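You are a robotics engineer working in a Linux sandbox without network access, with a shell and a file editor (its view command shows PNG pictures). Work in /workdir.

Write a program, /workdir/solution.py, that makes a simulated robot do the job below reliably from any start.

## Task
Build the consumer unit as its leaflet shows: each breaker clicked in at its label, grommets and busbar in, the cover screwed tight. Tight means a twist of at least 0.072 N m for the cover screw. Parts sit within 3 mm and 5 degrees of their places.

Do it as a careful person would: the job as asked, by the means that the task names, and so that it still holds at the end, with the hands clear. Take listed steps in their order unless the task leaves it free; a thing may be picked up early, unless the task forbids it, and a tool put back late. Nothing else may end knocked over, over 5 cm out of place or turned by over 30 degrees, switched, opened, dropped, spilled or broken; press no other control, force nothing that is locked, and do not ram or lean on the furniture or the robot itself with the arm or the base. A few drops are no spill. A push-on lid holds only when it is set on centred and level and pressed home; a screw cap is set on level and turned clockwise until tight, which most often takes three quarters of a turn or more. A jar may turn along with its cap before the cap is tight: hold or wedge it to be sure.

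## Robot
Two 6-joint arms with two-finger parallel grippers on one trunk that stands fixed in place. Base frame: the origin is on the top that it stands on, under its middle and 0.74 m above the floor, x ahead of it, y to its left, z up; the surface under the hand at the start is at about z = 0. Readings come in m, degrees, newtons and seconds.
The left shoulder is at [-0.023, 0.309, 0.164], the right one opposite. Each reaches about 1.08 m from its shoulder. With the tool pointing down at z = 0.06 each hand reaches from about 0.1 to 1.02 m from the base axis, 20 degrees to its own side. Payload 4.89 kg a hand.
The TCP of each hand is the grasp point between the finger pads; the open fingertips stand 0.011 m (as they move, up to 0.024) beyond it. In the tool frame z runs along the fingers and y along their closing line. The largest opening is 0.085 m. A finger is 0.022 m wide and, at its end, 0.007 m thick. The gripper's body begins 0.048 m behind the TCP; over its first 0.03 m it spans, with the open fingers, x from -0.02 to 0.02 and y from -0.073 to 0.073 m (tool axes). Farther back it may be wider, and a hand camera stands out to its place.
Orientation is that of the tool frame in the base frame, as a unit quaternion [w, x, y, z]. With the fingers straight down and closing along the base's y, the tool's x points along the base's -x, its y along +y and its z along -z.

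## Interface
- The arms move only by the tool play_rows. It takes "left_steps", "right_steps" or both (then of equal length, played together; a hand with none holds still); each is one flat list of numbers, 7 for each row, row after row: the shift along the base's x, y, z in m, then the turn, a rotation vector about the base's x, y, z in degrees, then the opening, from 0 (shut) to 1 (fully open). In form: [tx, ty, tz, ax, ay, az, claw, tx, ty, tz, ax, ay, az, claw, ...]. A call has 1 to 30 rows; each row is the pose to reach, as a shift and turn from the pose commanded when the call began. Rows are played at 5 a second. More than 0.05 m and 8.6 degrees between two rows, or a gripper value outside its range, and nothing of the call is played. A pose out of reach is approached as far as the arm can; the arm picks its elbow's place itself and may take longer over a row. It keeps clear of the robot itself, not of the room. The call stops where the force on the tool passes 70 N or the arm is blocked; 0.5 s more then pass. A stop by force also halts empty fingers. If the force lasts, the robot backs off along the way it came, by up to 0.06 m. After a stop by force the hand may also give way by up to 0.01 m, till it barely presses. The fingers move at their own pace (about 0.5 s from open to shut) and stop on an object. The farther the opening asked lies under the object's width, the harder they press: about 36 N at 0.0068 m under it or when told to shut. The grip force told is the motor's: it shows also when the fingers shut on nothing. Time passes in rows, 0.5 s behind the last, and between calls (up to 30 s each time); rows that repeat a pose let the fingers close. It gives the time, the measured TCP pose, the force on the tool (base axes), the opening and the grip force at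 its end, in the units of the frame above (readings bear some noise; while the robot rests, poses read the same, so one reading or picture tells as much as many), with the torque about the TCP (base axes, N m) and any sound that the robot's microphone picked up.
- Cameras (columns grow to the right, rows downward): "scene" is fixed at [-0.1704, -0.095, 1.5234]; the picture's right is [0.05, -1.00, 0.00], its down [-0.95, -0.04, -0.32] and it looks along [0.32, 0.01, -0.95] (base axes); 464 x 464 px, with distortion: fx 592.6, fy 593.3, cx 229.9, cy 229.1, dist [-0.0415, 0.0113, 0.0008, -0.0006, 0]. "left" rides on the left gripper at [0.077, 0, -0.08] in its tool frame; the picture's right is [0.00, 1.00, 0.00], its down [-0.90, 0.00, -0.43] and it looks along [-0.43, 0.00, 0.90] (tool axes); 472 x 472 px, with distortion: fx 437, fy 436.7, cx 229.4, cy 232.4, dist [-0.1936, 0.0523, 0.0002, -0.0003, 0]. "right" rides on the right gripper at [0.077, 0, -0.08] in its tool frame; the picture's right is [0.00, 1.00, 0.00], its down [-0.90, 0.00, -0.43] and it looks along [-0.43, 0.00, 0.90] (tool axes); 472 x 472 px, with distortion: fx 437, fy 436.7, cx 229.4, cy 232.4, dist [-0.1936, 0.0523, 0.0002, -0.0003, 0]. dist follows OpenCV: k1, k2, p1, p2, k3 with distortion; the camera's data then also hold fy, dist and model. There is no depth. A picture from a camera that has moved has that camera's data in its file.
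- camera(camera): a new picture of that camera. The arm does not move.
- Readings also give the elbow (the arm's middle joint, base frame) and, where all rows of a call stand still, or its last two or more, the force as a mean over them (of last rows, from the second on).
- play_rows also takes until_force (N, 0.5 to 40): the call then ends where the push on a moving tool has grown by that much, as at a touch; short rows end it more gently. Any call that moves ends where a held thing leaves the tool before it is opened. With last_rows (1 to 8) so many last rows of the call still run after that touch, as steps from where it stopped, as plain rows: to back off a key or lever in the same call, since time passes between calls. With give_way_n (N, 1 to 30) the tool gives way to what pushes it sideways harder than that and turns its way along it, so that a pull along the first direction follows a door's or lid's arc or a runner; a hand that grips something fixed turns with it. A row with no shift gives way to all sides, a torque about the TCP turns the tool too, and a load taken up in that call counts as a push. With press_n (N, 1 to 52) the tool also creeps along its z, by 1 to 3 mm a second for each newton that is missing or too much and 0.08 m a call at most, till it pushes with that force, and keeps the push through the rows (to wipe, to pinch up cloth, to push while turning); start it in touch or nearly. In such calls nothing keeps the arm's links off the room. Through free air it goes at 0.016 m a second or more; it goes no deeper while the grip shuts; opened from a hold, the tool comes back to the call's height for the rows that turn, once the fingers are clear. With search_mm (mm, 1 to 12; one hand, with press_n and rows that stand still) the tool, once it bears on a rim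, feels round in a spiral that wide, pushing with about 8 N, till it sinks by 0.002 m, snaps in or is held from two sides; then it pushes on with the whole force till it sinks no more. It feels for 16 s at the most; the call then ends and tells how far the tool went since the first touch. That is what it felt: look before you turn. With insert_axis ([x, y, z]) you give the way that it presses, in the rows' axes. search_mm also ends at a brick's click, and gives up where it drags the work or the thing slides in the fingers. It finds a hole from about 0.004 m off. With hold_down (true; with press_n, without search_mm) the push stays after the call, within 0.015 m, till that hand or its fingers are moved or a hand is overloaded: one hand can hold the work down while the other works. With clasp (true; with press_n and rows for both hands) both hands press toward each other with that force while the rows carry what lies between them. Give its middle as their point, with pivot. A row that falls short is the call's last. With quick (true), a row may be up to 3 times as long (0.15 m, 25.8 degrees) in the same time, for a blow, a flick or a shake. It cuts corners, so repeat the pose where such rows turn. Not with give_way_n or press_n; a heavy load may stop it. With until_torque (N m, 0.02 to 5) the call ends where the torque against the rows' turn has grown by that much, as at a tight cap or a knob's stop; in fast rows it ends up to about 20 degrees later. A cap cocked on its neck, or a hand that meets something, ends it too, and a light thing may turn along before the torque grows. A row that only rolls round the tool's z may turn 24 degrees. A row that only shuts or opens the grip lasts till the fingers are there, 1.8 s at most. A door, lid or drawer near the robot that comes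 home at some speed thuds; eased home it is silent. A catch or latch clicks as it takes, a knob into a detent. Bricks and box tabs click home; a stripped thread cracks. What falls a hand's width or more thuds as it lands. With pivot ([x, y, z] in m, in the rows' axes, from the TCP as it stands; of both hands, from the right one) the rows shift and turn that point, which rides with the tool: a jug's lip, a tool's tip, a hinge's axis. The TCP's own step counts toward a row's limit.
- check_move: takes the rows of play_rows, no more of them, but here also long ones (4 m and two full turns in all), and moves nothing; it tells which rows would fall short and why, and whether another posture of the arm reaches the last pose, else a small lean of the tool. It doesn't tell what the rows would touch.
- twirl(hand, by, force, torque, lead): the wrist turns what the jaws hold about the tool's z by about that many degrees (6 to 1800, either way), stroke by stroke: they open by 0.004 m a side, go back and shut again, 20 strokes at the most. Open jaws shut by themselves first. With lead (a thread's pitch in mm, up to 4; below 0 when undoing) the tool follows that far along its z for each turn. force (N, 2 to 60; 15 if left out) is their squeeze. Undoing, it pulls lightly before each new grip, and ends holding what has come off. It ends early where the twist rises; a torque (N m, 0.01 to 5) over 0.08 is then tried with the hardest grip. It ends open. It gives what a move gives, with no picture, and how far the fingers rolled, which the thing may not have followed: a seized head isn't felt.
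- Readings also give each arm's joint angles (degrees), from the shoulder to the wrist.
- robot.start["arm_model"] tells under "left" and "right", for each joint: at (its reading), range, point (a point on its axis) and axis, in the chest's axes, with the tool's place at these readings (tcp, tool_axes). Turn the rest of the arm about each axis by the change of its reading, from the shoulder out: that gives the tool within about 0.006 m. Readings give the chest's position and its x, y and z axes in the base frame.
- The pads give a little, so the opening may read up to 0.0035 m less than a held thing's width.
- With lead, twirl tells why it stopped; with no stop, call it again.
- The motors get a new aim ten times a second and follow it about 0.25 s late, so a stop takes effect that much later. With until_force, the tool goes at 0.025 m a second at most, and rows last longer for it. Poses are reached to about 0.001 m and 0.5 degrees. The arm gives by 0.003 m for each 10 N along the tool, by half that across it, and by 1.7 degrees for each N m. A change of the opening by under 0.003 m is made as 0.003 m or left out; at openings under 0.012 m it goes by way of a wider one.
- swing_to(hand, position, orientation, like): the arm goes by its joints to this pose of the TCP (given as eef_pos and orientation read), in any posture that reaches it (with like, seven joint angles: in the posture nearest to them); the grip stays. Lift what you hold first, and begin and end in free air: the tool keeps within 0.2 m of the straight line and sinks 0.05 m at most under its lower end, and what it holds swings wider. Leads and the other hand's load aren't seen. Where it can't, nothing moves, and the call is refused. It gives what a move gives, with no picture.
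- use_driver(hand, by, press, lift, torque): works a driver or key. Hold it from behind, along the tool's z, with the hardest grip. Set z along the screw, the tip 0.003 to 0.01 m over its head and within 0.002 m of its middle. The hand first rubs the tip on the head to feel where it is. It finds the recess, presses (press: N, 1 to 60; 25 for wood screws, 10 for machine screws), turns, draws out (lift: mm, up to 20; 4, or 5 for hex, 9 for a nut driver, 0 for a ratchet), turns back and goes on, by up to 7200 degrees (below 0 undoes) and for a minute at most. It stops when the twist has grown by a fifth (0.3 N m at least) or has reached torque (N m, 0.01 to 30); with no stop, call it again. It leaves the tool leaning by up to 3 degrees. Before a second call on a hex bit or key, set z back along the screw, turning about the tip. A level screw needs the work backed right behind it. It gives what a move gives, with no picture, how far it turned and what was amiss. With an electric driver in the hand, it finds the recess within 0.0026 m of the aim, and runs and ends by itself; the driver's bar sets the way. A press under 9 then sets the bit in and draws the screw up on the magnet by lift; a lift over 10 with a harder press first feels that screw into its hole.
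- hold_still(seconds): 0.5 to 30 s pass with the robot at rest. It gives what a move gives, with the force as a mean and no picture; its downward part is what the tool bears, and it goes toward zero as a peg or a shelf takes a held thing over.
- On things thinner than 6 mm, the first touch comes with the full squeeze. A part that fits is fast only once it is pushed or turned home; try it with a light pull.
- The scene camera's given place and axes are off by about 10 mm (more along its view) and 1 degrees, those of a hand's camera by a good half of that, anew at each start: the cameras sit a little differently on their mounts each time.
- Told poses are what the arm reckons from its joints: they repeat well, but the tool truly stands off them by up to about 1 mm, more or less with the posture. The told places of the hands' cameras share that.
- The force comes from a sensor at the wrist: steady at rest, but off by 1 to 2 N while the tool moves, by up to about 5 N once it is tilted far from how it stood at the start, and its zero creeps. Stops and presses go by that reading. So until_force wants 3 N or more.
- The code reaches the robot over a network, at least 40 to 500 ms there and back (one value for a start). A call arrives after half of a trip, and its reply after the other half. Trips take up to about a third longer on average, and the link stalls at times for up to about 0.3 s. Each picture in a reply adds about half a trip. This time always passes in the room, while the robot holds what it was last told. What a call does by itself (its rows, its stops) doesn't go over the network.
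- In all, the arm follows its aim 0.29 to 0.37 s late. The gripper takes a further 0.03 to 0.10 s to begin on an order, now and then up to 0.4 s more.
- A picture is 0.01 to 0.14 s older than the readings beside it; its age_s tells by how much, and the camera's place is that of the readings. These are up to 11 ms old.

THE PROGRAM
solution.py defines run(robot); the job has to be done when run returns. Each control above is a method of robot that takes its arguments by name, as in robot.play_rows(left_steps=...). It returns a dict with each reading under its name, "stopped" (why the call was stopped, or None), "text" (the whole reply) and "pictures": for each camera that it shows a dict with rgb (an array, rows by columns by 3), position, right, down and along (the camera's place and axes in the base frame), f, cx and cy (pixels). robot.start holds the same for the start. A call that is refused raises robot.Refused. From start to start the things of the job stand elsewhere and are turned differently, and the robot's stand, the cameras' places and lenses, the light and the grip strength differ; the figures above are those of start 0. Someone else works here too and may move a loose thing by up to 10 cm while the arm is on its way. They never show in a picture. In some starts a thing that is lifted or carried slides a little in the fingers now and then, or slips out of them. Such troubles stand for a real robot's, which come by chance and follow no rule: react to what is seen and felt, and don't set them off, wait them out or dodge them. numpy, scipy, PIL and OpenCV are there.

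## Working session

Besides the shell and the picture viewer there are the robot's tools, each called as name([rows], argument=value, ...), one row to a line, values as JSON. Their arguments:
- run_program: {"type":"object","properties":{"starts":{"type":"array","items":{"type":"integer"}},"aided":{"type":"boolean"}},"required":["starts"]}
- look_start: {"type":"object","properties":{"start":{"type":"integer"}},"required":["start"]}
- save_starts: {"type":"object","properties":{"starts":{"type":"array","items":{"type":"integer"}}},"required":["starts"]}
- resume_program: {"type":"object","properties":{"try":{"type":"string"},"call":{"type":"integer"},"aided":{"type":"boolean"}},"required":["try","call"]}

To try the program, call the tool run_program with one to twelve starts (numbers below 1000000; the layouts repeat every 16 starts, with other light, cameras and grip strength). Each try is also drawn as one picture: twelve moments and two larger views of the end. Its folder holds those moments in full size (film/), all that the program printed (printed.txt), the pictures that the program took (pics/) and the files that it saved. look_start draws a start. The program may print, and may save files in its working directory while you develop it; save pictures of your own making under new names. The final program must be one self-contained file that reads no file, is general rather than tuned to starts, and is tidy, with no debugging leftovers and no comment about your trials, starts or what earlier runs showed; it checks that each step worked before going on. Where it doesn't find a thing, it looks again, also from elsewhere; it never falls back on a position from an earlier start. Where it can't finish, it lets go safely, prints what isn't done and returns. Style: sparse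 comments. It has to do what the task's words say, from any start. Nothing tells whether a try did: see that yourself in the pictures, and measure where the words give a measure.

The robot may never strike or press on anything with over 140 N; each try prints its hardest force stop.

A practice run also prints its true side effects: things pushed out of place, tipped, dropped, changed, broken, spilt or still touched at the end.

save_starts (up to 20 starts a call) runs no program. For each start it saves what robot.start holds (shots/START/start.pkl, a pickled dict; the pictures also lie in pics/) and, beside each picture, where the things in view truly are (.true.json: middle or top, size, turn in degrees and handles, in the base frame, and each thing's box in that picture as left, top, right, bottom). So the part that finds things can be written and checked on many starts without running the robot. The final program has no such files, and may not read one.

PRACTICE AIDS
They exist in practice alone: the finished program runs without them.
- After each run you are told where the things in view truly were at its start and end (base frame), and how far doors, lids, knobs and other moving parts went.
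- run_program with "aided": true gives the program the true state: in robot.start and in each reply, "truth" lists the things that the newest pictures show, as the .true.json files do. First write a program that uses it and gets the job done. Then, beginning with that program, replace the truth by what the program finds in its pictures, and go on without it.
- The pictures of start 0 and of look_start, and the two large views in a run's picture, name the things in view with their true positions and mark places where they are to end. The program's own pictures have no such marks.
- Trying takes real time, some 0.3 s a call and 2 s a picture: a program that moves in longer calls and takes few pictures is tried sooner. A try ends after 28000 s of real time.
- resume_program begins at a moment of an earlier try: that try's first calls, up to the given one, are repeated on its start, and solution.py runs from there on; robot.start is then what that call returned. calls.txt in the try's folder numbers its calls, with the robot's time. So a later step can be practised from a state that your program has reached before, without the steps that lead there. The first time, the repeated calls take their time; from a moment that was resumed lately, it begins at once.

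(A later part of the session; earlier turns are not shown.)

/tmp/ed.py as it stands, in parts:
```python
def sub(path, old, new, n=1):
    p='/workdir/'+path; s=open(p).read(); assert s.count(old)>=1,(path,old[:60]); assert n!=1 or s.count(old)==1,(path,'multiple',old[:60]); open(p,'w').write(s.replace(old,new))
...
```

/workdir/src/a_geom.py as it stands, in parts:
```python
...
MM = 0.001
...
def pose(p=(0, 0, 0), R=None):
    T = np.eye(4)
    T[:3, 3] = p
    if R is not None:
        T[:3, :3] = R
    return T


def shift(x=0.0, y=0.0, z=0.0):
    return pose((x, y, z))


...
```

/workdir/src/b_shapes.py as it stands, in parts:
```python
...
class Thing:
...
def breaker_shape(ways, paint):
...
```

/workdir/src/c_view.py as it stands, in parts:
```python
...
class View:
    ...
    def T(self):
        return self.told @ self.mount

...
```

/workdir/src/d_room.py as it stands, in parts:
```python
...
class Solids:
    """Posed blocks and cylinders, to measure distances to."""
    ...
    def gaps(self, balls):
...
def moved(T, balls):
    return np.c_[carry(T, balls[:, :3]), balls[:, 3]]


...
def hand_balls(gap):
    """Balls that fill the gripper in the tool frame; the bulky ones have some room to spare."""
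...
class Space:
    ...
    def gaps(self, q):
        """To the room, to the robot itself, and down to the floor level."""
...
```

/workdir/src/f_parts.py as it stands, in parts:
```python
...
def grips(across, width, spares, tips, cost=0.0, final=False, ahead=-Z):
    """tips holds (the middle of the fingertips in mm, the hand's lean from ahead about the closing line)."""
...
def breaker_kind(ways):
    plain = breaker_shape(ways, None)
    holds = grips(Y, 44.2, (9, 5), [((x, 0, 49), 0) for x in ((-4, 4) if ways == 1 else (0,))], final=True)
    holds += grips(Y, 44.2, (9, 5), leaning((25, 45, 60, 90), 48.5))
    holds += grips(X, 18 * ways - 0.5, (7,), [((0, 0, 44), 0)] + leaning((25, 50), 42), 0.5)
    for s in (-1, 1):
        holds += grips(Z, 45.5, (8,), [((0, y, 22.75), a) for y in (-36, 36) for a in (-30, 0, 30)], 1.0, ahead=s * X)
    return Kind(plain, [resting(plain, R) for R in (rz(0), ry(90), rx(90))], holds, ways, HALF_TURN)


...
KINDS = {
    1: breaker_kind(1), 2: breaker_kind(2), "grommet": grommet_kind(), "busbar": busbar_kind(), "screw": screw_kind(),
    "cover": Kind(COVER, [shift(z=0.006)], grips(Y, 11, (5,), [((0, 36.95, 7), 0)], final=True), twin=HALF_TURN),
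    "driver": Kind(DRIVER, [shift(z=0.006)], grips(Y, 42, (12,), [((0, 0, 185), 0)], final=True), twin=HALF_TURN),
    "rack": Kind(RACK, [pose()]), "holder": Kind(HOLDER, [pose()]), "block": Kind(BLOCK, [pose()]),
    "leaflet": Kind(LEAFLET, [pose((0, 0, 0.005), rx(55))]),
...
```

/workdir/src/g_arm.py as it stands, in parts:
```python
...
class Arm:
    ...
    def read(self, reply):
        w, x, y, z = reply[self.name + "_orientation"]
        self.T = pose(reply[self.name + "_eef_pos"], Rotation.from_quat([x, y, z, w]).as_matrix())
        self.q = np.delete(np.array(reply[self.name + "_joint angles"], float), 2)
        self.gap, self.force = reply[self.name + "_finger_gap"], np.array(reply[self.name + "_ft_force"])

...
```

```bash
cd /workdir; cat src/j_work.py
```

```text
# ---------------------------------------------------------------- taking and placing

FIRM, SLIPPED = spread((0.6, 1.5, 0.3), (0.4, 1.5, 0.6)), spread((4, 1.5, 4), (0.5, 8, 0.6))
FIXED = spread((2, 2, 0.8), (0.25, 0.25, 0.4))
TRIES = 10
SCREW_LENGTH, STANDING, PAD_GIVE, TIGHT_NM = 0.014, 0.005, 0.0014, 0.1


class Fitting:
    """How a part goes in: the points that it passes and the height at which it is caught, from its place; the push."""

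    def __init__(self, way, caught, force, clicks=False):
        self.way, self.caught, self.force, self.clicks = np.array(way) * MM, caught * MM, force, clicks


class Work:
    def __init__(self, bench):
        self.bench = bench

    def locate(self, part, arm):
        """Fits the part to a new picture; tells whether it was about where it was thought to be."""
        views, others = [arm.look()], self.bench.besides(part)
        if part.shape is SCREW:
            T, score = lying_screw(part.middle, views, others, 5)
            seen = score > 0.6
        else:
            T, score, count = fit_part(part, part.T, views, others, 4, sigma=NEARBY, reaches=WIDE, slack=0)
            seen = score > 0.5 and count > 20
        note("locate", part.name, score, (T - part.T)[:3, 3] / MM, apart(T, part.T)[1])
        if not seen:
            raise Astray(f"the {part.name} has moved")
        (far, angle), part.T = apart(T, part.T), T
        return far < 0.01 and angle < 15

    def take(self, part, move):
        arm, grip, screw = move.arm, move.grip, part.shape is SCREW
        arm.opening = grip.opening
        arm.travel(arm.chain.ik(approach(part.T @ grip.T)))
        arm.way_out = arm.T
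        for back in (0.016, 0.002) if screw else (0, 0):
            if not self.locate(part, arm):
                return False
            tool = part.T @ grip.T
            if back == 0 and (np.array(apart(arm.T, tool)) < [0.002, 2]).all():
                break
            if apart(arm.T, tool)[0] > 0.07:
                arm.straight(tool @ shift(z=-0.06))
            if arm.touch(tool @ shift(z=-back), 6):
                raise Astray(f"something is in the way of the {part.name}")
        if screw:
            arm.settle(shift(z=0.003) @ tool)
            arm.touch(shift(z=-0.004) @ tool, 3, 0.001)
        note("down", (arm.T - tool)[:3, 3] / MM, apart(arm.T, tool)[1])
        held = inv(shift(z=screw * ((tool - arm.T)[2, 3] - PAD_GIVE)) @ arm.T) @ part.T
        arm.grip(0)
        note("gap", arm.gap, grip.width)
        if abs(arm.gap - grip.width) > 0.003:
            arm.grip(grip.opening)
            raise Astray(f"the fingers missed the {part.name}")
        arm.load, arm.way_out = Thing(part.name, part.shape, held), hoist(part.shape, part.T, arm.T)
        self.bench.things.remove(part)
        arm.straight(arm.way_out)
        return True

    def check_hold(self, arm, view):
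        """Corrects the load's place in the hand."""
        axes, shape = arm.T[:3, :3], arm.load.shape
        if shape is SCREW:
            poses = [nudge(arm.held, spread((0, 0, 0), (0, 0, yaw)), arm.held[:3, 3], axes) for yaw in range(-10, 11, 2)]
            T, score = match_screw(poses, lattice(4, 0.2, *axes.T[:2]), [view])
            T = pose((T - arm.held)[:3] @ [0, 0, -SCREW_LENGTH, 1]) @ arm.held
        else:
            def from_(T, sigma):
                return fit(shape, T, [view], sigma, axes, WIDE[1:], pivot=arm.T[:3, 3], slack=0)

            T, score, _ = from_(arm.held, FIRM)
            slips = [(0, 0, 0)] + [(x, z, a) for x in (-5, 0, 5) for z in (0, 5) for a in (-10, 0, 10) if score < 0.55]
            slid = max((from_(nudge(arm.held, spread((x, 0, z), (0, a, 0)), arm.T[:3, 3], axes), SLIPPED) for x, z, a in slips),
                       key=lambda f: f[1])
            note("   firm", score, "slid", slid[1], slid[2], (inv(arm.T) @ slid[0] - arm.load.T)[:3, 3] / MM)
            if slid[1] > score + 0.05:
                T, score = slid[:2]
        held = inv(arm.T) @ T
        note("in hand", score, (held - arm.load.T)[:3, 3] / MM, np.degrees(rotvec(held[:3, :3] @ arm.load.T[:3, :3].T)))
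        if score < 0.4:
            raise Trouble(f"can't see how the {arm.load.name} is held")
        arm.load.T = held

    def box_from(self, arm, view):
        """The box's pose as this arm has it in its present posture; once the cover is on, that shows it."""
        shown = next((t for t in self.bench.named("cover") if t.done), self.bench.box)
        place = inv(self.bench.box.T) @ shown.T
        others = self.bench.besides(shown) + ([Thing("load", arm.load.shape, arm.held)] if arm.load else [])
        T, score, count = fit(shown.shape, arm.box @ place, [view], FIXED, reaches=WIDE, others=others, slack=0)
        note("box", score, count, (inv(arm.box @ place) @ T)[:3, 3] / MM)
        return T @ inv(place) if score > 0.5 and count > 30 else arm.box

    def let_go(self, part, move):
        arm = move.arm
        part.T, arm.load = arm.held, None
        self.bench.things.append(part)
        arm.grip(move.grip.opening)
        arm.way_out = approach(arm.T)
        arm.straight(arm.way_out)

    def carry_to(self, part, move, T):
        arm = move.arm
        arm.travel(arm.chain.ik(hoist(part.shape, T, T @ move.grip.T)))
        arm.way_out = arm.T

    def set_down(self, part, move):
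        arm = move.arm
        self.carry_to(part, move, move.target)
        if part.shape is not SCREW:
            with contextlib.suppress(Trouble):
                self.check_hold(arm, arm.look())
        tool = move.target @ inv(arm.load.T)
        if arm.touch(shift(z=0.012) @ tool):
            self.bench.unseen.append(Thing("unseen", tube(30, arm.held[2, 3] / MM), pose(move.target[:3, 3] * [1, 1, 0])))
            raise Trouble("the place on the table isn't free")
        arm.touch(shift(z=-0.008) @ tool, 3, 0.001)
        note("set", (arm.T - tool)[:3, 3] / MM)
        self.let_go(part, move)
        part.T = move.target

    def aim(self, part, move):
        """Looks at the load and the box; gives the load's place in the box, as this arm has it."""
        arm, grip = move.arm, move.grip
        view = arm.look()
        self.check_hold(arm, view)
        far, angle = apart(arm.load.T, inv(grip.T))
        as_held = Grip(inv(arm.load.T), grip.width, grip.opening, 0, True)
        if (far > 0.004 or angle > 5) and Planner(self.bench, part).cost(arm, as_held, self.bench.box.T @ move.target, SQUEEZE) == np.inf:
            raise Trouble(f"the {part.name} has slid in the fingers")
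        return self.box_from(arm, view)

    def seat(self, part, move, fitting):
        arm = move.arm
        self.carry_to(part, move, arm.box @ shift(fitting.way[0, 0]) @ move.target)
        for attempt in range(4):
            box = self.aim(part, move)
            tool, arm.heard = box @ move.target @ inv(arm.load.T), ""

            def at(point):
                return pose(box[:3, :3] @ point) @ tool

            def height():
                return (arm.T - tool)[2, 3]

            if not any(arm.touch(at(point)) for point in fitting.way):
                arm.touch(at(-0.004 * Z), 5, 0.002)
            note("touch", (arm.T - tool)[:3, 3] / MM, arm.force)
            if fitting.caught < height() < fitting.way[-1, 2]:
                arm.press(9, search_mm=2 + attempt)
                note("search", (arm.T - tool)[:3, 3] / MM, arm.force)
                if 0.003 < height() < fitting.caught:
                    arm.touch(shift(z=-0.004 - height()) @ arm.T, 8, 0.002)
                    note("on", (arm.T - tool)[:3, 3] / MM, arm.force)
            if height() < fitting.caught:
                arm.press(fitting.force + 2 * attempt)
                note("press", (arm.T - tool)[:3, 3] / MM, arm.force, arm.heard)
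                if height() < 0.0025 and (not fitting.clicks or "snap" in arm.heard or self.is_fast(arm)):
                    self.let_go(part, move)
                    return self.confirm(part, move)
            arm.straight(arm.way_out, 0.01)
        raise Trouble(f"the {part.name} won't go in")

    def is_fast(self, arm):
        """Tries the load with a light pull."""
        start = arm.T
        fast = arm.touch(shift(z=0.003) @ start, 3, 0.0005)
        note("fast", fast, (arm.T - start)[:3, 3] / MM)
        return fast

    def confirm(self, part, move):
        """Sees that the part has stayed in its place."""
        arm, bench = move.arm, self.bench
        part.T = bench.box.T @ move.target
        for attempt in range(3):
            view = arm.look_at(part.middle, 0.2 + 0.05 * attempt, angles((20, 35))) if attempt else arm.look()
            if view is None:
                continue
            goal, others = self.box_from(arm, view) @ move.target, bench.besides(part)
            if part.shape is SCREW:
                T, score = match_screw([goal], lattice(2, 0.4, Z, view.T[:3, 0]), [view])
                count = 50
            else:
                T, score, count = fit(part.shape, goal, [view], spread((2, 2, 2), (2, 2, 2)), others=others, slack=0)
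            far, angle = apart(T, goal)
            note("seated", score, count, (inv(goal) @ T)[:3, 3] / MM, angle)
            if score > 0.52 and count > 20 and far < 0.003 and angle < 4:
                part.done = True
                return
        raise Astray(f"the {part.name} isn't in its place")

    def stand_in_hole(self, screw, move):
        """Feels for the hole with the screw's tip, each time where it is likeliest."""
        arm, offsets = move.arm, lattice(4, 0.2)

        def probe(offset):
            arm.settle(pose(offset + 0.004 * Z) @ on_lid)
            arm.touch(pose(offset - 0.011 * Z) @ on_lid, 3, 0.001)
            note("probe", offset[:2] / MM, (arm.T - on_lid)[:3, 3] / MM)
            return (arm.T - on_lid)[:3, 3]

        def back_off():
            arm.straight(shift(z=(on_lid - arm.T)[2, 3] + 0.008) @ arm.T, 0.004)

        self.carry_to(screw, move, arm.box @ move.target)
        for _ in range(2):
            for _ in range(2):
                on_lid = shift(z=SCREW_LENGTH - STANDING) @ self.aim(screw, move) @ move.target @ inv(arm.load.T)
                arm.touch(shift(z=0.01) @ on_lid)
            on_lid[2, 3] += probe(0.005 * arm.T[:3, 1])[2]
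            note("toward", arm.T[:2, 2])
            belief = np.exp(-0.5 * (offsets ** 2).sum(1) / 0.0011 ** 2)
            for _ in range(10):
                back_off()
                reached = probe(offsets[ndimage.gaussian_filter(belief.reshape(41, 41), 2.5).argmax()])
                if reached[2] < -0.0045:
                    self.let_go(screw, move)
                    return self.confirm(screw, move)
                miss = np.linalg.norm((offsets - reached)[:, :2], axis=1)
                in_thread, in_lid = (1 / (1 + np.exp((miss - radius) / 0.00015)) for radius in (0.0006, 0.0014))
                belief *= 0.04 + (in_lid - in_thread if reached[2] < -0.0012 else 1 - in_lid)
            back_off()
        raise Trouble("the screw doesn't find its hole")

    def plan(self, part, places, failed):
        """The next move: of this part, or else of a neighbour that is in its way."""
        bench = self.bench
        for margins in (USUAL, SQUEEZE):
            if move := Planner(bench, part).next_move(places, margins, failed):
                return part, move
        loose = [t for t in bench.besides(part) if isinstance(t, Part) and t.kind.grips and not t.done and t.name != "driver"]
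        for neighbour in sorted(loose, key=lambda t: np.linalg.norm(t.middle - part.middle))[:4]:
            planner = Planner(bench, neighbour)
            if Planner(bench, part, [neighbour]).next_move(places, USUAL):
                bench.unseen.append(Thing("unseen", tube(110, 1), pose(part.middle * [1, 1, 0])))
                move = planner.to_table(planner.rests()[0], planner.starts(USUAL))
                bench.unseen.pop()
                if move:
                    return neighbour, move
        raise Trouble(f"no hand can get at the {part.name}")

    def recover(self, part, move, trouble):
        """Gets the hand clear and empty, and finds out where the part is."""
        arm = move.arm
        for _ in range(3):
            try:
                if arm.load and arm.gap < 0.003:
                    part.T, arm.load = arm.held, None
                if arm.way_out is not None:
                    arm.play(line(arm.T, arm.way_out, 0.01))
                if arm.load:
                    self.put_away(part, move)
                break
            except Trouble as again:
                note("again", again)
                trouble = again
        if isinstance(trouble, Astray):
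            self.bench.search(part)

    def put_away(self, part, move):
        if part.name == "driver":
            return self.return_driver(part, move)
        planner = Planner(self.bench, part)
        for rest in planner.rests():
            if down := planner.to_table(rest, [(0, move.arm, move.grip)]):
                return self.set_down(part, down)
        raise Trouble(f"there is no place for the {part.name}")

    def persist(self, part, places, finish):
        """Brings the part to one of the places, by way of the table if need be, and has finish do the rest."""
        failed, last = [], f"the {part.name} can't be gripped as needed"
        for _ in range(TRIES):
            thing, move = self.plan(part, places, failed)
            note("plan", thing.name, move.arm.name, move.final, move.cost, downward(move.grip, thing.T))
            failed.append((move.arm, move.grip))
            try:
                if not self.take(thing, move):
                    failed.pop()
                    move.arm.straight(move.arm.way_out)
                    continue
                failed.clear()
                if move.final:
                    return finish(part, move)
                self.set_down(thing, move)
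            except Trouble as trouble:
                note("TROUBLE", trouble)
                failed, last = [] if isinstance(trouble, Astray) else failed, str(trouble)
                self.recover(thing, move, trouble)
        raise Trouble(last)

    def install(self, part, places, fitting=None):
        """Puts the part in whichever of the places is free and handiest."""
        taken = [inv(self.bench.box.T) @ t.T for t in self.bench.named(part.name) if t.done]
        free = [place for place in places if all(apart(place, T)[0] > MM for T in taken)]
        self.persist(part, free, functools.partial(self.seat, fitting=fitting) if fitting else self.stand_in_hole)

    def drive(self, driver, move, screw):
        arm, head = move.arm, inv(self.bench.box.T) @ screw.T
        place = pose(head[:3, 3] + 0.01 * Z)
        ends = Planner(self.bench, driver).endings([place], [(arm, move.grip)])
        if not ends:
            raise Trouble("the driver can't be brought to the screw")
        end = min(ends, key=lambda m: m.cost + apart(arm.held, arm.box @ m.target)[1] / 200)
        self.carry_to(driver, end, arm.box @ end.target)
        for dx, dy in ((0, 0), (0, 0), (2, 0), (-2, 0), (0, 2), (0, -2)):
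            tool = shift(dx * MM, dy * MM) @ self.aim(driver, end) @ end.target @ inv(arm.load.T)
            arm.touch(tool)
            arm.heard = ""
            reply = arm.call("use_driver", hand=arm.name, by=5400, press=10, lift=4, torque=TIGHT_NM)
            sunk = (tool - arm.T)[2, 3]
            note("drive", reply["stopped"], arm.heard, (arm.T - tool)[:3, 3] / MM)
            arm.straight(shift(z=0.012) @ arm.T, 0.005)
            arm.straight(arm.way_out)
            if "twist" in str(reply["stopped"]) and sunk > 0.0115:
                return
        raise Trouble("a screw won't go tight")

    def return_driver(self, driver, move):
        arm = move.arm
        self.carry_to(driver, move, driver.T)
        for attempt in range(3):
            self.check_hold(arm, arm.look())
            tool = driver.T @ inv(arm.load.T)
            arm.touch(shift(z=-0.004) @ tool)
            note("home", (arm.T - tool)[:3, 3] / MM)
            if (arm.T - tool)[2, 3] > 0.05:
                arm.press(6, search_mm=3 + attempt)
                arm.touch(shift(z=(tool - arm.T)[2, 3] - 0.004) @ arm.T)
                note("home", (arm.T - tool)[:3, 3] / MM)
            if (arm.T - tool)[2, 3] < 0.006:
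                return self.let_go(driver, move)
            arm.straight(arm.way_out)
        raise Trouble("the driver won't go into its block")

    def tighten(self):
        loose = self.bench.named("screw")

        def finish(driver, move):
            while loose:
                self.drive(driver, move, loose[0])
                loose.pop(0)
            self.return_driver(driver, move)

        self.persist(self.bench.named("driver")[0], [shift(z=LID_Z + 0.015)], finish)

    def clear_hands(self):
        for arm in self.bench.arms:
            with contextlib.suppress(Trouble):
                if arm.load:
                    arm.touch(shift(z=-arm.held[2, 3] - 0.005) @ arm.T)
                    arm.load = None
                    arm.grip(min(arm.gap + 0.016, FULL_GAP))
                    arm.straight(approach(arm.T))
                if not arm.parked:
                    arm.travel(PARKED)
```

```bash
cd /workdir; cat /tmp/ed.py; cat dev/mk.sh; cat dev/rec.py; cat dev/ins.py 2>/dev/null || cat ins.py; cat dev/t_v3.py; cat dev/t_v2.py; ls; ls dev | head -100
```

```text
def sub(path, old, new, n=1):
    p='/workdir/'+path; s=open(p).read(); assert s.count(old)>=1,(path,old[:60]); assert n!=1 or s.count(old)==1,(path,'multiple',old[:60]); open(p,'w').write(s.replace(old,new))
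def subf(path, name, new):
    """replace a method (4 indent) or function by name"""
    import re
    p='/workdir/'+path; s=open(p).read()
    m=re.search(r'^( *)def '+name+r'\(.*?(?=^\n*\1(?:def |@|class )|^\n*(?:def |class |# ---|[A-Z_, ]+ = )|\Z)',s,re.S|re.M)
    m=re.search(r'^( *)def '+name+r'\(.*\n(?:(?:\1 .*)?\n)*',s,re.M); assert m,name
    old=m.group(0).rstrip('\n')+'\n'; open(p,'w').write(s[:m.start()]+new.strip('\n')+'\n'+s[m.start()+len(old):])
#!/bin/bash
# mk.sh [state path] [last step]
cd /workdir
cat src/*.py dev/rec.py > solution.py
if [ -f "$1" ]; then cat "$@" >> solution.py; else
echo "def run(robot): devrun(robot, '$1' or None, ${2:-99})" >> solution.py; fi
python3 -c "import ast;ast.parse(open('solution.py').read())"


# ---- development only: recording
import pickle, time, sys, traceback, glob, os
class Rec:
    def __init__(s, robot, n=0):
        s.r, s.start, s.Refused, s.n = robot, robot.start, robot.Refused, n
        s.f = open('rec.pkl', 'ab'); s.put('start', {}, robot.start); s.log = open('log.txt', 'a'); s.clock = 0; s.truth = robot.start.get('truth')
    def put(s, name, kw, reply):
        r = dict(reply)
        if r.get('pictures'): r['pictures'] = {k: dict(p, rgb=cv2.imencode('.png', np.asarray(p['rgb']))[1]) for k, p in r['pictures'].items()}
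        pickle.dump((name, kw, r), s.f); s.f.flush()
    def __getattr__(s, name):
        if name.startswith('__'): raise AttributeError(name)
        def call(**kw):
            s.n += 1
            try: reply = getattr(s.r, name)(**kw)
            except s.Refused as e:
                s.put(name, kw, {'refused': str(e)}); print(s.n, name, 'REFUSED', e, file=s.log, flush=True); raise
            s.put(name, kw, reply); s.clock = reply.get('clock', s.clock); s.truth = reply.get('truth') or s.truth
            h = next((k[:-6] for k in kw if k.endswith('_steps')), kw.get('hand', kw.get('camera')))
            o = {k: v for k, v in kw.items() if not k.endswith('_steps')}
            t = reply['text']; t = t.split('chest axes')[-1].split('\n', 1)[1:] if 'chest axes' in t else [t]
            print(s.n, s.clock, name, h, len(kw.get(f'{h}_steps', [])) // 7, o, reply.get(f'{h}_eef_pos', ''), reply.get(f'{h}_ft_force', ''), reply.get(f'{h}_finger_gap', ''), ' | '.join(t).replace('\n', ' | ')[:600], file=s.log, flush=True)
            return reply
        return call
def save_state(bench, name):
    r = bench.robot; bench.robot = None
    class P(pickle.Pickler):
        def persistent_id(s, o):
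            if isinstance(o, type) and o.__name__ in globals() and globals()[o.__name__] is o: return ('g', o.__name__)
            if isinstance(o, Kind): return ('k', next(k for k, v in KINDS.items() if v is o))
            if isinstance(o, Shape):
                for k, v in globals().items():
                    if v is o: return ('g', k)
    with open('state_%s_%d.pkl' % (name, r.n), 'wb') as f: P(f).dump(bench)
    bench.robot = r
def load_state(path):
    class U(pickle.Unpickler):
        def persistent_load(s, p): return KINDS[p[1]] if p[0] == 'k' else globals()[p[1]]
    return U(open(path, 'rb')).load()
REC = [None]
def note(*a):
    f = lambda x: np.round(x, 1 if np.abs(x).max() > 3 else 2).tolist() if isinstance(x, np.ndarray) else round(float(x), 4 if abs(x) < .1 else 2) if isinstance(x, (float, np.floating)) else str(x)[:90]
    if REC[0] is not None:
        with open('notes.txt', 'a') as h: print(getattr(REC[0], 'n', ''), *map(f, a), file=h)
def resume(robot, path):
    """continue from a saved state"""
    path = glob.glob('/workdir/runs/' + path)[0]
    r = REC[0] = Rec(robot, int(path.split('_')[-1][:-4])); b = load_state(path); b.robot = r
    for a in b.arms: a.read(robot.start)
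    return r, b
def true_of(r, name, p):
    return min((t for t in r.truth or [] if t['name'] == name), key=lambda t: np.linalg.norm(t['centre'] - p), default=None)
def devrun(robot, path=None, last=99):
    t = time.time()
    if path: r, b = resume(robot, path); first = int(path.split('state_')[1].split('_')[0]) + 1
    else: r = REC[0] = Rec(robot); b = Bench(r); first = 0
    try:
        for k, (name, step) in list(enumerate(steps(b)))[first:last + 1]:
            note('==', k, name, round(r.clock), round(time.time() - t)); step(); save_state(b, '%02d' % k)
        note('== DONE', round(r.clock), round(time.time() - t), round(time.process_time()), __import__('resource').getrusage(0).ru_maxrss // 1000)
    except (Trouble, robot.Refused) as e: note('== FAILED', name, e); print('FAILED', name, e)
    except Exception: note('== CRASH'); open('crash.txt', 'w').write(traceback.format_exc()); print(traceback.format_exc()[-200:]); return
    if last == 99: Work(b).clear_hands()
from t_det import *
def run_views(d,state='survey'):
    b=load_state(sorted(glob.glob(f'/workdir/runs/{d}/state_{state}_*.pkl'))[0]); b2,vs=views_of(d)
    for a,a2 in zip(b.arms,b2.arms): a2.mount[:]=a.mount; a2.box=a.box
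    return b,{v.call:v for v in vs}
def rviews(d,state):
    """views of any run (also resumed), with mounts from a saved state; keyed by call number"""
    b=load_state(glob.glob('/workdir/runs/'+state)[0]); recs=records(d); V={}
    try: n0=int(open(glob.glob(f'/workdir/runs/{d}/log.txt')[0]).readline().split()[0])-1
    except Exception: n0=0
    for k,(n,kw,r) in enumerate(recs):
        if 'left_eef_pos' in r:
            for a in b.arms: a.read(r)
        if n=='camera':
            a=b.arms[HANDS.index(kw['camera'])]
            class Rb: camera=staticmethod(lambda camera,r=r:decode(r))
            b.robot=Rb; v=a.look(); v.arm=a; v.call=k+n0; v.tool=a.T; v.gap=a.gap; v.truth=r.get('truth'); V[v.call]=v
    return b,V
def bgr(v,gam=.8): return (255*(np.clip(v.rgb,0,255)[...,::-1]/255)**gam).astype(np.uint8)
from ins import *
from t_v2 import crop
import re
G=KINDS['screw'].grips[0]; nom=shift(z=-PAD_GIVE)@inv(G.T); ims=[]
def over(v,T,P,h=50,n=320,col=(0,255,0)):
    im=crop(v,P,h,n); uv0=v.project(np.array(P)[None])[0]
    for p in v.project(screw_outline(T,v.T[:3,3])[0]): cv2.circle(im,tuple(int(x) for x in (p-uv0+h)*n/2/h),1,col,-1)
    return im
def calls(d,what):
    t=open(f'/workdir/runs/{d}/notes.txt').read().split('== 14')[1].split('== 16')[0]
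    return [int(x) for x in re.findall(r'^(\d+) '+what,t,re.M)]
if __name__=='__main__':
  for d in ('023_start10','023_start4','023_start9'):
    b,V=rviews(d,d+'/state_13*')
    for c in calls(d,'in hand'):
        v=V[c]; held=v.tool@nom; axes=v.tool[:3,:3]
        poses=[nudge(held,spread((0,0,0),(0,0,yaw)),held[:3,3],axes) for yaw in range(-10,11,2)]
        T,sc=match_screw(poses,lattice(4,.2,*axes.T[:2]),[v])
        print(d,c,'fit',(axes.T@(T-held)[:3,3]/MM).round(1),round(sc,2),np.degrees(rotvec((inv(held)@T)[:3,:3])).round())
        ims.append(over(v,T,carry(held,SCREW.centre)))
  while len(ims)%5: ims.append(0*ims[0])
  cv2.imwrite('/workdir/v/a.png',np.vstack([np.hstack(ims[i:i+5]) for i in range(0,len(ims),5)]))
from ins import *
def crop(v,P,h=60,n=400):
    uv=v.project(np.array(P)[None])[0]; s=n/(2*h)
    return cv2.warpAffine(bgr(v),np.array([[s,0,-(uv[0]-h)*s],[0,s,-(uv[1]-h)*s]]),(n,n),flags=cv2.INTER_CUBIC)
if __name__=='__main__':
    ims=[]
    for d,calls in (('022_start12',(351,370,414)),('022_start1',(450,513)),('022_start8',(350,)),('022_start0',(384,420))):
        b,V=rviews(d,d+'/state_13*')
        for c in calls:
            v=V[c]; im=crop(v,carry(v.tool,[0,0,.02]),70,380); cv2.putText(im,f'{d[4:]} {c}',(5,20),0,.6,(0,255,255),2); ims.append(im); print(d,c,v.tool[:3].round(3).tolist())
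    cv2.imwrite('/workdir/v/a.png',np.vstack([np.hstack(ims[:4]),np.hstack(ims[4:8])]))
dev
pics
runs
shots
solution.py
src
start0
v
cal0.pkl
cal0.py
cal_0.pkl
cal_1.pkl
cal_10.pkl
cal_11.pkl
cal_12.pkl
cal_13.pkl
cal_14.pkl
cal_15.pkl
cal_2.pkl
cal_3.pkl
cal_4.pkl
cal_5.pkl
cal_6.pkl
cal_7.pkl
cal_8.pkl
cal_9.pkl
e1.py
e2.py
e3.py
e4.py
e5.py
e6.py
e7.py
e8.py
e9.py
fake.py
fitself.py
ims0.pkl
ims1.pkl
ins.py
inv_0.pkl
inv_1.pkl
inv_10.pkl
inv_11.pkl
inv_12.pkl
inv_13.pkl
inv_14.pkl
inv_15.pkl
inv_2.pkl
inv_3.pkl
inv_4.pkl
inv_5.pkl
inv_6.pkl
inv_7.pkl
inv_8.pkl
inv_9.pkl
lib.py
m2.py
m3.py
measure.py
mk.sh
models_p.py
mont.py
n.sh
o1
o2
pv.py
rec.py
replay.py
show.py
state_inv0_0.pkl
state_inv10_0.pkl
state_inv11_0.pkl
state_inv12_0.pkl
state_inv13_0.pkl
state_inv14_0.pkl
state_inv15_0.pkl
state_inv1_0.pkl
state_inv2_0.pkl
state_inv3_0.pkl
state_inv4_0.pkl
state_inv5_0.pkl
state_inv6_0.pkl
state_inv7_0.pkl
state_inv8_0.pkl
state_inv9_0.pkl
state_inv_0.pkl
state_inv_1.pkl
state_inv_10.pkl
state_inv_11.pkl
state_inv_12.pkl
state_inv_13.pkl
state_inv_14.pkl
state_inv_15.pkl
state_inv_2.pkl
state_inv_3.pkl
state_inv_4.pkl
state_inv_5.pkl
state_inv_6.pkl
state_inv_7.pkl
state_inv_8.pkl
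state_inv_9.pkl
sum.sh
t_cal.py
t_det.py
t_det2.py
t_det3.py
t_foot.py
```

```bash
cd /workdir; export OMP_NUM_THREADS=1 OPENBLAS_NUM_THREADS=1; cat > /tmp/f1.py <<'EOF'
exec(open('/tmp/ed.py').read())
sub('src/f_parts.py','''    for s in (-1, 1):
        holds += grips(Z, 45.5, (8,), [((0, y, 22.75), a) for y in (-36, 36) for a in (-30, 0, 30)], 1.0, ahead=s * X)
''','''    for s, end in itertools.product((-1, 1), repeat=2):
        holds += grips(Z, 45.5, (8,), [((0, 36 * end, 22.75), a) for a in (0, -30 * s * end)], 1.0, ahead=s * X)
''')
EOF
python3 /tmp/f1.py; head -20 dev/t_det.py; cat dev/lib.py | head -40; cat dev/t_plan.py; cat > dev/t_self.py <<'EOF'
from ins import *
for name,k in KINDS.items():
    S=Solids([Thing('p',k.plain if name not in (1,2) else breaker_shape(name,'red'),pose())]) 
    for i,g in enumerate(k.grips):
        o=min(S.gaps(moved(g.T@shift(z=-b),hand_balls(g.opening))).min() for b in (0,.005,.01,.02,.04))
        c=S.gaps(moved(g.T,hand_balls(g.width-.002))).min()
        if o<.002 or c<-.0016: print(name,i,'open',round(o/MM,1),'closed',round(c/MM,1),'w',g.width,'op',round(g.opening,4),'z',g.T[:3,2].round(2),'p',(g.T[:3,3]/MM).round(1))
EOF
cd dev; python3 t_self.py | head -70
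```

```text
from replay import *
import json
def truth(s):
    seen={}
    for f in glob.glob(f'/workdir/shots/{s}/pics/*.true.json'):
        for t in json.load(open(f))['things']: seen[(t['name'],tuple(t.get('centre',[])))]=t
    return [t for t in seen.values() if 'centre' in t and 'way bar' not in t['name'] and 'shaft' not in t['name']]
def setup(s):
    b,vs=views_of(f'00[78]_start{s}')
    for a,(m,T) in zip(b.arms,pickle.load(open(f'/workdir/dev/cal_{s}.pkl','rb'))): a.mount[:]=m; a.box=T
    return b,vs
def resting(shape,R,lift=0.0):
    return pose((0,0,lift-(shape.corners@R[2]).min()),R)
if __name__=='__main__':
  for s in map(int,sys.argv[1:]):
    b,vs=setup(s); t=time.time(); y0=b.arms[0].box[1,3]
    S=Survey(vs,(-0.06,y0-0.58),(0.7,y0+0.58)); tr=truth(s)
    B1,B2=breaker_shape(1,None),breaker_shape(2,None); I=np.eye(3)
    for name,sh,rest,n in [('leaf',LEAFLET,pose((0,0,.005),rx(55)),3),('cover',COVER,shift(z=.006),3),('rack',RACK,pose(),3),('holder',HOLDER,pose(),3),('block',BLOCK,pose(),3),
        ('B1',B1,pose(),10),('B2',B2,pose(),4),('B2ly',B2,resting(B2,ry(90)),4),('grom',GROMMET,pose(),8),('bus',BUSBAR,pose(),4),('busly',BUSBAR,resting(BUSBAR,rx(90)),4)]:
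import glob,pickle,sys,os
sys.path.insert(0,'/workdir/dev')
for f in sorted(glob.glob('/workdir/src/*.py')): exec(compile(open(f).read(),f,'exec'))
from mont import mont
from show import load
def draw(view,things,scale=3,reach=2,crop=True,others=(),gam=0.8,size=None):
    im=(255*(np.clip(view.rgb,0,255)[...,::-1]/255)**gam).astype(np.uint8)
    pts=[]
    for shape,T in things:
        e=Edges(shape,T,view,others)
        if len(e):
            e.search(T,reach); m,w,_,_=e.match(T,1.6); pts+=list(zip(e.uv,w/e.weight))
    o=np.zeros(2)
    if crop and pts:
        U=np.array([p[0] for p in pts]); c=(U.min(0)+U.max(0))/2; h=(U.max(0)-U.min(0)).max()/2+12
        o=c-h; scale=(size or 450)/(2*h); n=int(size or 450)
    else: n=int(472*scale)
    im=cv2.warpAffine(im,np.array([[scale,0,-o[0]*scale],[0,scale,-o[1]*scale]]),(n,n),flags=cv2.INTER_CUBIC)
    for uv,w in pts: cv2.circle(im,tuple(int(x) for x in np.round((uv-o)*scale*16)),18,(0,int(255*min(1,2*w)),int(255*min(1,2-2*w))),-1,cv2.LINE_AA,4)
    return im
def note(*a): pass
from t_det import *
def fresh(s):
    return load_state(glob.glob(f'/workdir/dev/state_inv{s}_0.pkl')[0])
def lean(g):
    a=round(math.degrees(math.acos(np.clip(-g.T[2,2],-1,1)))); return 'xyz'[np.abs(g.T[:3,1]).argmax()].replace('y','')+str(a or '')
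def todo(b):
    L=b.labels; out=[]
    for g,x in zip(b.named('grommet'),NOTCHES): out.append((g,[shift(x,NOTCH_Y,NOTCH_Z)]))
    for n,x in L.items(): out.append((b.named(n)[0],[shift(x,0,RAIL_Z)]))
    out.append((b.named('busbar')[0],[shift(.018,SLOT_Y,SLOT_Z)]))
    out.append((b.named('cover')[0],[shift(z=RIM_Z)]))
    return out
if __name__=='__main__':
  for s in map(int,sys.argv[1:]):
    b=fresh(s); t=time.time(); o=[]; W=Work(b)
    for p,places in todo(b):
        w=p.name[:4]
        for k in range(5):
            try: th,m=W.plan(p,places,[])
            except Trouble: w+=':NONE'; break
            w+=':'+('' if th is p else '['+th.name[:4]+']')+f'{m.arm.name[0]}{lean(m.grip)}'+(f'({m.cost:.1f})' if m.final and m.cost>2.5 else '')
            if m.final: break
            th.T=m.target
        p.T=b.box.T@places[0]; p.done=True; o.append(w)
    d=b.named('driver')[0]; m=Planner(b,d).next_move([shift(z=LID_Z+.015)],USUAL)
    w='driver:'+(m.arm.name[0] if m else 'NONE')
    if m:
        for x in HOLES: w+=f' {len(Planner(b,d).endings([shift(x,0,LID_Z+.015)],[(m.arm,m.grip)]))}'
    print(s,' '.join(o),w,'%.0f s'%(time.time()-t),flush=True)
busbar 12 open 1.6 closed -1.0 w 0.0214 op 0.0354 z [ 0.  1. -0.] p [  0.  -21.1  26.5]
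busbar 13 open 1.6 closed -1.0 w 0.0214 op 0.0354 z [ 0.  1. -0.] p [  0.  -21.1  26.5]
busbar 14 open 1.6 closed -1.0 w 0.0214 op 0.0354 z [ 0. -1. -0.] p [ 0.  21.1 26.5]
busbar 15 open 1.6 closed -1.0 w 0.0214 op 0.0354 z [ 0. -1. -0.] p [ 0.  21.1 26.5]
busbar 16 open 0.7 closed -1.0 w 0.0214 op 0.0354 z [ 0.    0.91 -0.42] p [  0.  -23.2  30.4]
busbar 17 open 0.7 closed -1.0 w 0.0214 op 0.0354 z [ 0.    0.91 -0.42] p [  0.  -23.2  30.4]
busbar 18 open 0.7 closed -1.0 w 0.0214 op 0.0354 z [ 0.   -0.91 -0.42] p [ 0.  23.2 30.4]
busbar 19 open 0.7 closed -1.0 w 0.0214 op 0.0354 z [ 0.   -0.91 -0.42] p [ 0.  23.2 30.4]
screw 133 open 0.6 closed -3.1 w 0.0089 op 0.0189 z [ 0.98  0.   -0.18] p [-20.4   0.    5.4]
screw 134 open 0.6 closed -3.1 w 0.0089 op 0.0189 z [ 0.98  0.   -0.18] p [-20.4   0.    5.4]
screw 135 open -0.4 closed -3.1 w 0.0089 op 0.0159 z [ 0.98  0.   -0.18] p [-20.4   0.    5.4]
screw 136 open -0.4 closed -3.1 w 0.0089 op 0.0159 z [ 0.98  0.   -0.18] p [-20.4   0.    5.4]
screw 143 open 1.3 closed -1.2 w 0.0089 op 0.0159 z [ 0.91  0.13 -0.4 ] p [-23.1   2.1   2.2]
screw 144 open 1.3 closed -1.2 w 0.0089 op 0.0159 z [ 0.91  0.13 -0.4 ] p [-23.1   2.1   2.2]
screw 171 open 1.8 closed -1.2 w 0.0089 op 0.0159 z [ 0.63 -0.43  0.65] p [-20.2   7.9  -8.6]
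screw 172 open 1.8 closed -1.2 w 0.0089 op 0.0159 z [ 0.63 -0.43  0.65] p [-20.2   7.9  -8.6]
screw 177 open 0.6 closed -3.1 w 0.0089 op 0.0189 z [ 0.98  0.   -0.18] p [-20.4   0.    5.4]
screw 178 open 0.6 closed -3.1 w 0.0089 op 0.0189 z [ 0.98  0.   -0.18] p [-20.4   0.    5.4]
screw 179 open -0.4 closed -3.1 w 0.0089 op 0.0159 z [ 0.98  0.   -0.18] p [-20.4   0.    5.4]
screw 180 open -0.4 closed -3.1 w 0.0089 op 0.0159 z [ 0.98  0.   -0.18] p [-20.4   0.    5.4]
screw 187 open 1.3 closed -1.2 w 0.0089 op 0.0159 z [ 0.91 -0.13 -0.4 ] p [-23.1  -2.1   2.2]
screw 188 open 1.3 closed -1.2 w 0.0089 op 0.0159 z [ 0.91 -0.13 -0.4 ] p [-23.1  -2.1   2.2]
screw 215 open 1.8 closed -1.2 w 0.0089 op 0.0159 z [0.63 0.43 0.65] p [-20.2  -7.9  -8.6]
screw 216 open 1.8 closed -1.2 w 0.0089 op 0.0159 z [0.63 0.43 0.65] p [-20.2  -7.9  -8.6]
screw 265 open 4.0 closed -1.8 w 0.0175 op 0.0275 z [ 0.98  0.   -0.18] p [-21.7   0.   -1.4]
screw 266 open 4.0 closed -1.8 w 0.0175 op 0.0275 z [ 0.98  0.   -0.18] p [-21.7   0.   -1.4]
screw 267 open 2.5 closed -1.8 w 0.0175 op 0.0245 z [ 0.98  0.   -0.18] p [-21.7   0.   -1.4]
screw 268 open 2.5 closed -1.8 w 0.0175 op 0.0245 z [ 0.98  0.   -0.18] p [-21.7   0.   -1.4]
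screw 273 open 3.7 closed -2.0 w 0.0175 op 0.0275 z [ 0.94 -0.25 -0.24] p [-23.8  -4.1  -2.1]
screw 274 open 3.7 closed -2.0 w 0.0175 op 0.0275 z [ 0.94 -0.25 -0.24] p [-23.8  -4.1  -2.1]
screw 275 open 2.3 closed -2.0 w 0.0175 op 0.0245 z [ 0.94 -0.25 -0.24] p [-23.8  -4.1  -2.1]
screw 276 open 2.3 closed -2.0 w 0.0175 op 0.0245 z [ 0.94 -0.25 -0.24] p [-23.8  -4.1  -2.1]
screw 281 open 3.7 closed -1.9 w 0.0175 op 0.0275 z [ 0.83 -0.48 -0.29] p [-23.7   2.7  -0.3]
screw 282 open 3.7 closed -1.9 w 0.0175 op 0.0275 z [ 0.83 -0.48 -0.29] p [-23.7   2.7  -0.3]
screw 283 open 2.3 closed -1.9 w 0.0175 op 0.0245 z [ 0.83 -0.48 -0.29] p [-23.7   2.7  -0.3]
screw 284 open 2.3 closed -1.9 w 0.0175 op 0.0245 z [ 0.83 -0.48 -0.29] p [-23.7   2.7  -0.3]
screw 289 open 3.8 closed -1.7 w 0.0175 op 0.0275 z [ 0.72 -0.62 -0.3 ] p [-22.6   7.2   0.8]
screw 290 open 3.8 closed -1.7 w 0.0175 op 0.0275 z [ 0.72 -0.62 -0.3 ] p [-22.6   7.2   0.8]
screw 291 open 2.3 closed -1.7 w 0.0175 op 0.0245 z [ 0.72 -0.62 -0.3 ] p [-22.6   7.2   0.8]
screw 292 open 2.3 closed -1.7 w 0.0175 op 0.0245 z [ 0.72 -0.62 -0.3 ] p [-22.6   7.2   0.8]
screw 293 open 3.8 closed -1.7 w 0.0175 op 0.0275 z [0.67 0.74 0.08] p [-21.9 -11.4  -4.5]
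screw 294 open 3.8 closed -1.7 w 0.0175 op 0.0275 z [0.67 0.74 0.08] p [-21.9 -11.4  -4.5]
screw 295 open 2.3 closed -1.7 w 0.0175 op 0.0245 z [0.67 0.74 0.08] p [-21.9 -11.4  -4.5]
screw 296 open 2.3 closed -1.7 w 0.0175 op 0.0245 z [0.67 0.74 0.08] p [-21.9 -11.4  -4.5]
screw 301 open 3.8 closed -1.9 w 0.0175 op 0.0275 z [0.53 0.84 0.13] p [-19.7 -15.3  -5.9]
screw 302 open 3.8 closed -1.9 w 0.0175 op 0.0275 z [0.53 0.84 0.13] p [-19.7 -15.3  -5.9]
screw 303 open 2.3 closed -1.9 w 0.0175 op 0.0245 z [0.53 0.84 0.13] p [-19.7 -15.3  -5.9]
screw 304 open 2.3 closed -1.9 w 0.0175 op 0.0245 z [0.53 0.84 0.13] p [-19.7 -15.3  -5.9]
screw 309 open 4.0 closed -1.8 w 0.0175 op 0.0275 z [ 0.98  0.   -0.18] p [-21.7   0.   -1.4]
screw 310 open 4.0 closed -1.8 w 0.0175 op 0.0275 z [ 0.98  0.   -0.18] p [-21.7   0.   -1.4]
screw 311 open 2.5 closed -1.8 w 0.0175 op 0.0245 z [ 0.98  0.   -0.18] p [-21.7   0.   -1.4]
screw 312 open 2.5 closed -1.8 w 0.0175 op 0.0245 z [ 0.98  0.   -0.18] p [-21.7   0.   -1.4]
screw 313 open 3.7 closed -2.0 w 0.0175 op 0.0275 z [ 0.94  0.25 -0.24] p [-23.8   4.1  -2.1]
screw 314 open 3.7 closed -2.0 w 0.0175 op 0.0275 z [ 0.94  0.25 -0.24] p [-23.8   4.1  -2.1]
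screw 315 open 2.3 closed -2.0 w 0.0175 op 0.0245 z [ 0.94  0.25 -0.24] p [-23.8   4.1  -2.1]
screw 316 open 2.3 closed -2.0 w 0.0175 op 0.0245 z [ 0.94  0.25 -0.24] p [-23.8   4.1  -2.1]
screw 321 open 3.7 closed -1.9 w 0.0175 op 0.0275 z [ 0.83  0.48 -0.29] p [-23.7  -2.7  -0.3]
screw 322 open 3.7 closed -1.9 w 0.0175 op 0.0275 z [ 0.83  0.48 -0.29] p [-23.7  -2.7  -0.3]
screw 323 open 2.3 closed -1.9 w 0.0175 op 0.0245 z [ 0.83  0.48 -0.29] p [-23.7  -2.7  -0.3]
screw 324 open 2.3 closed -1.9 w 0.0175 op 0.0245 z [ 0.83  0.48 -0.29] p [-23.7  -2.7  -0.3]
screw 329 open 3.8 closed -1.7 w 0.0175 op 0.0275 z [ 0.72  0.62 -0.3 ] p [-22.6  -7.2   0.8]
screw 330 open 3.8 closed -1.7 w 0.0175 op 0.0275 z [ 0.72  0.62 -0.3 ] p [-22.6  -7.2   0.8]
screw 331 open 2.3 closed -1.7 w 0.0175 op 0.0245 z [ 0.72  0.62 -0.3 ] p [-22.6  -7.2   0.8]
screw 332 open 2.3 closed -1.7 w 0.0175 op 0.0245 z [ 0.72  0.62 -0.3 ] p [-22.6  -7.2   0.8]
screw 341 open 3.8 closed -1.7 w 0.0175 op 0.0275 z [ 0.67 -0.74  0.08] p [-21.9  11.4  -4.5]
screw 342 open 3.8 closed -1.7 w 0.0175 op 0.0275 z [ 0.67 -0.74  0.08] p [-21.9  11.4  -4.5]
screw 343 open 2.3 closed -1.7 w 0.0175 op 0.0245 z [ 0.67 -0.74  0.08] p [-21.9  11.4  -4.5]
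screw 344 open 2.3 closed -1.7 w 0.0175 op 0.0245 z [ 0.67 -0.74  0.08] p [-21.9  11.4  -4.5]
screw 349 open 3.8 closed -1.9 w 0.0175 op 0.0275 z [ 0.53 -0.84  0.13] p [-19.7  15.3  -5.9]
screw 350 open 3.8 closed -1.9 w 0.0175 op 0.0275 z [ 0.53 -0.84  0.13] p [-19.7  15.3  -5.9]
```

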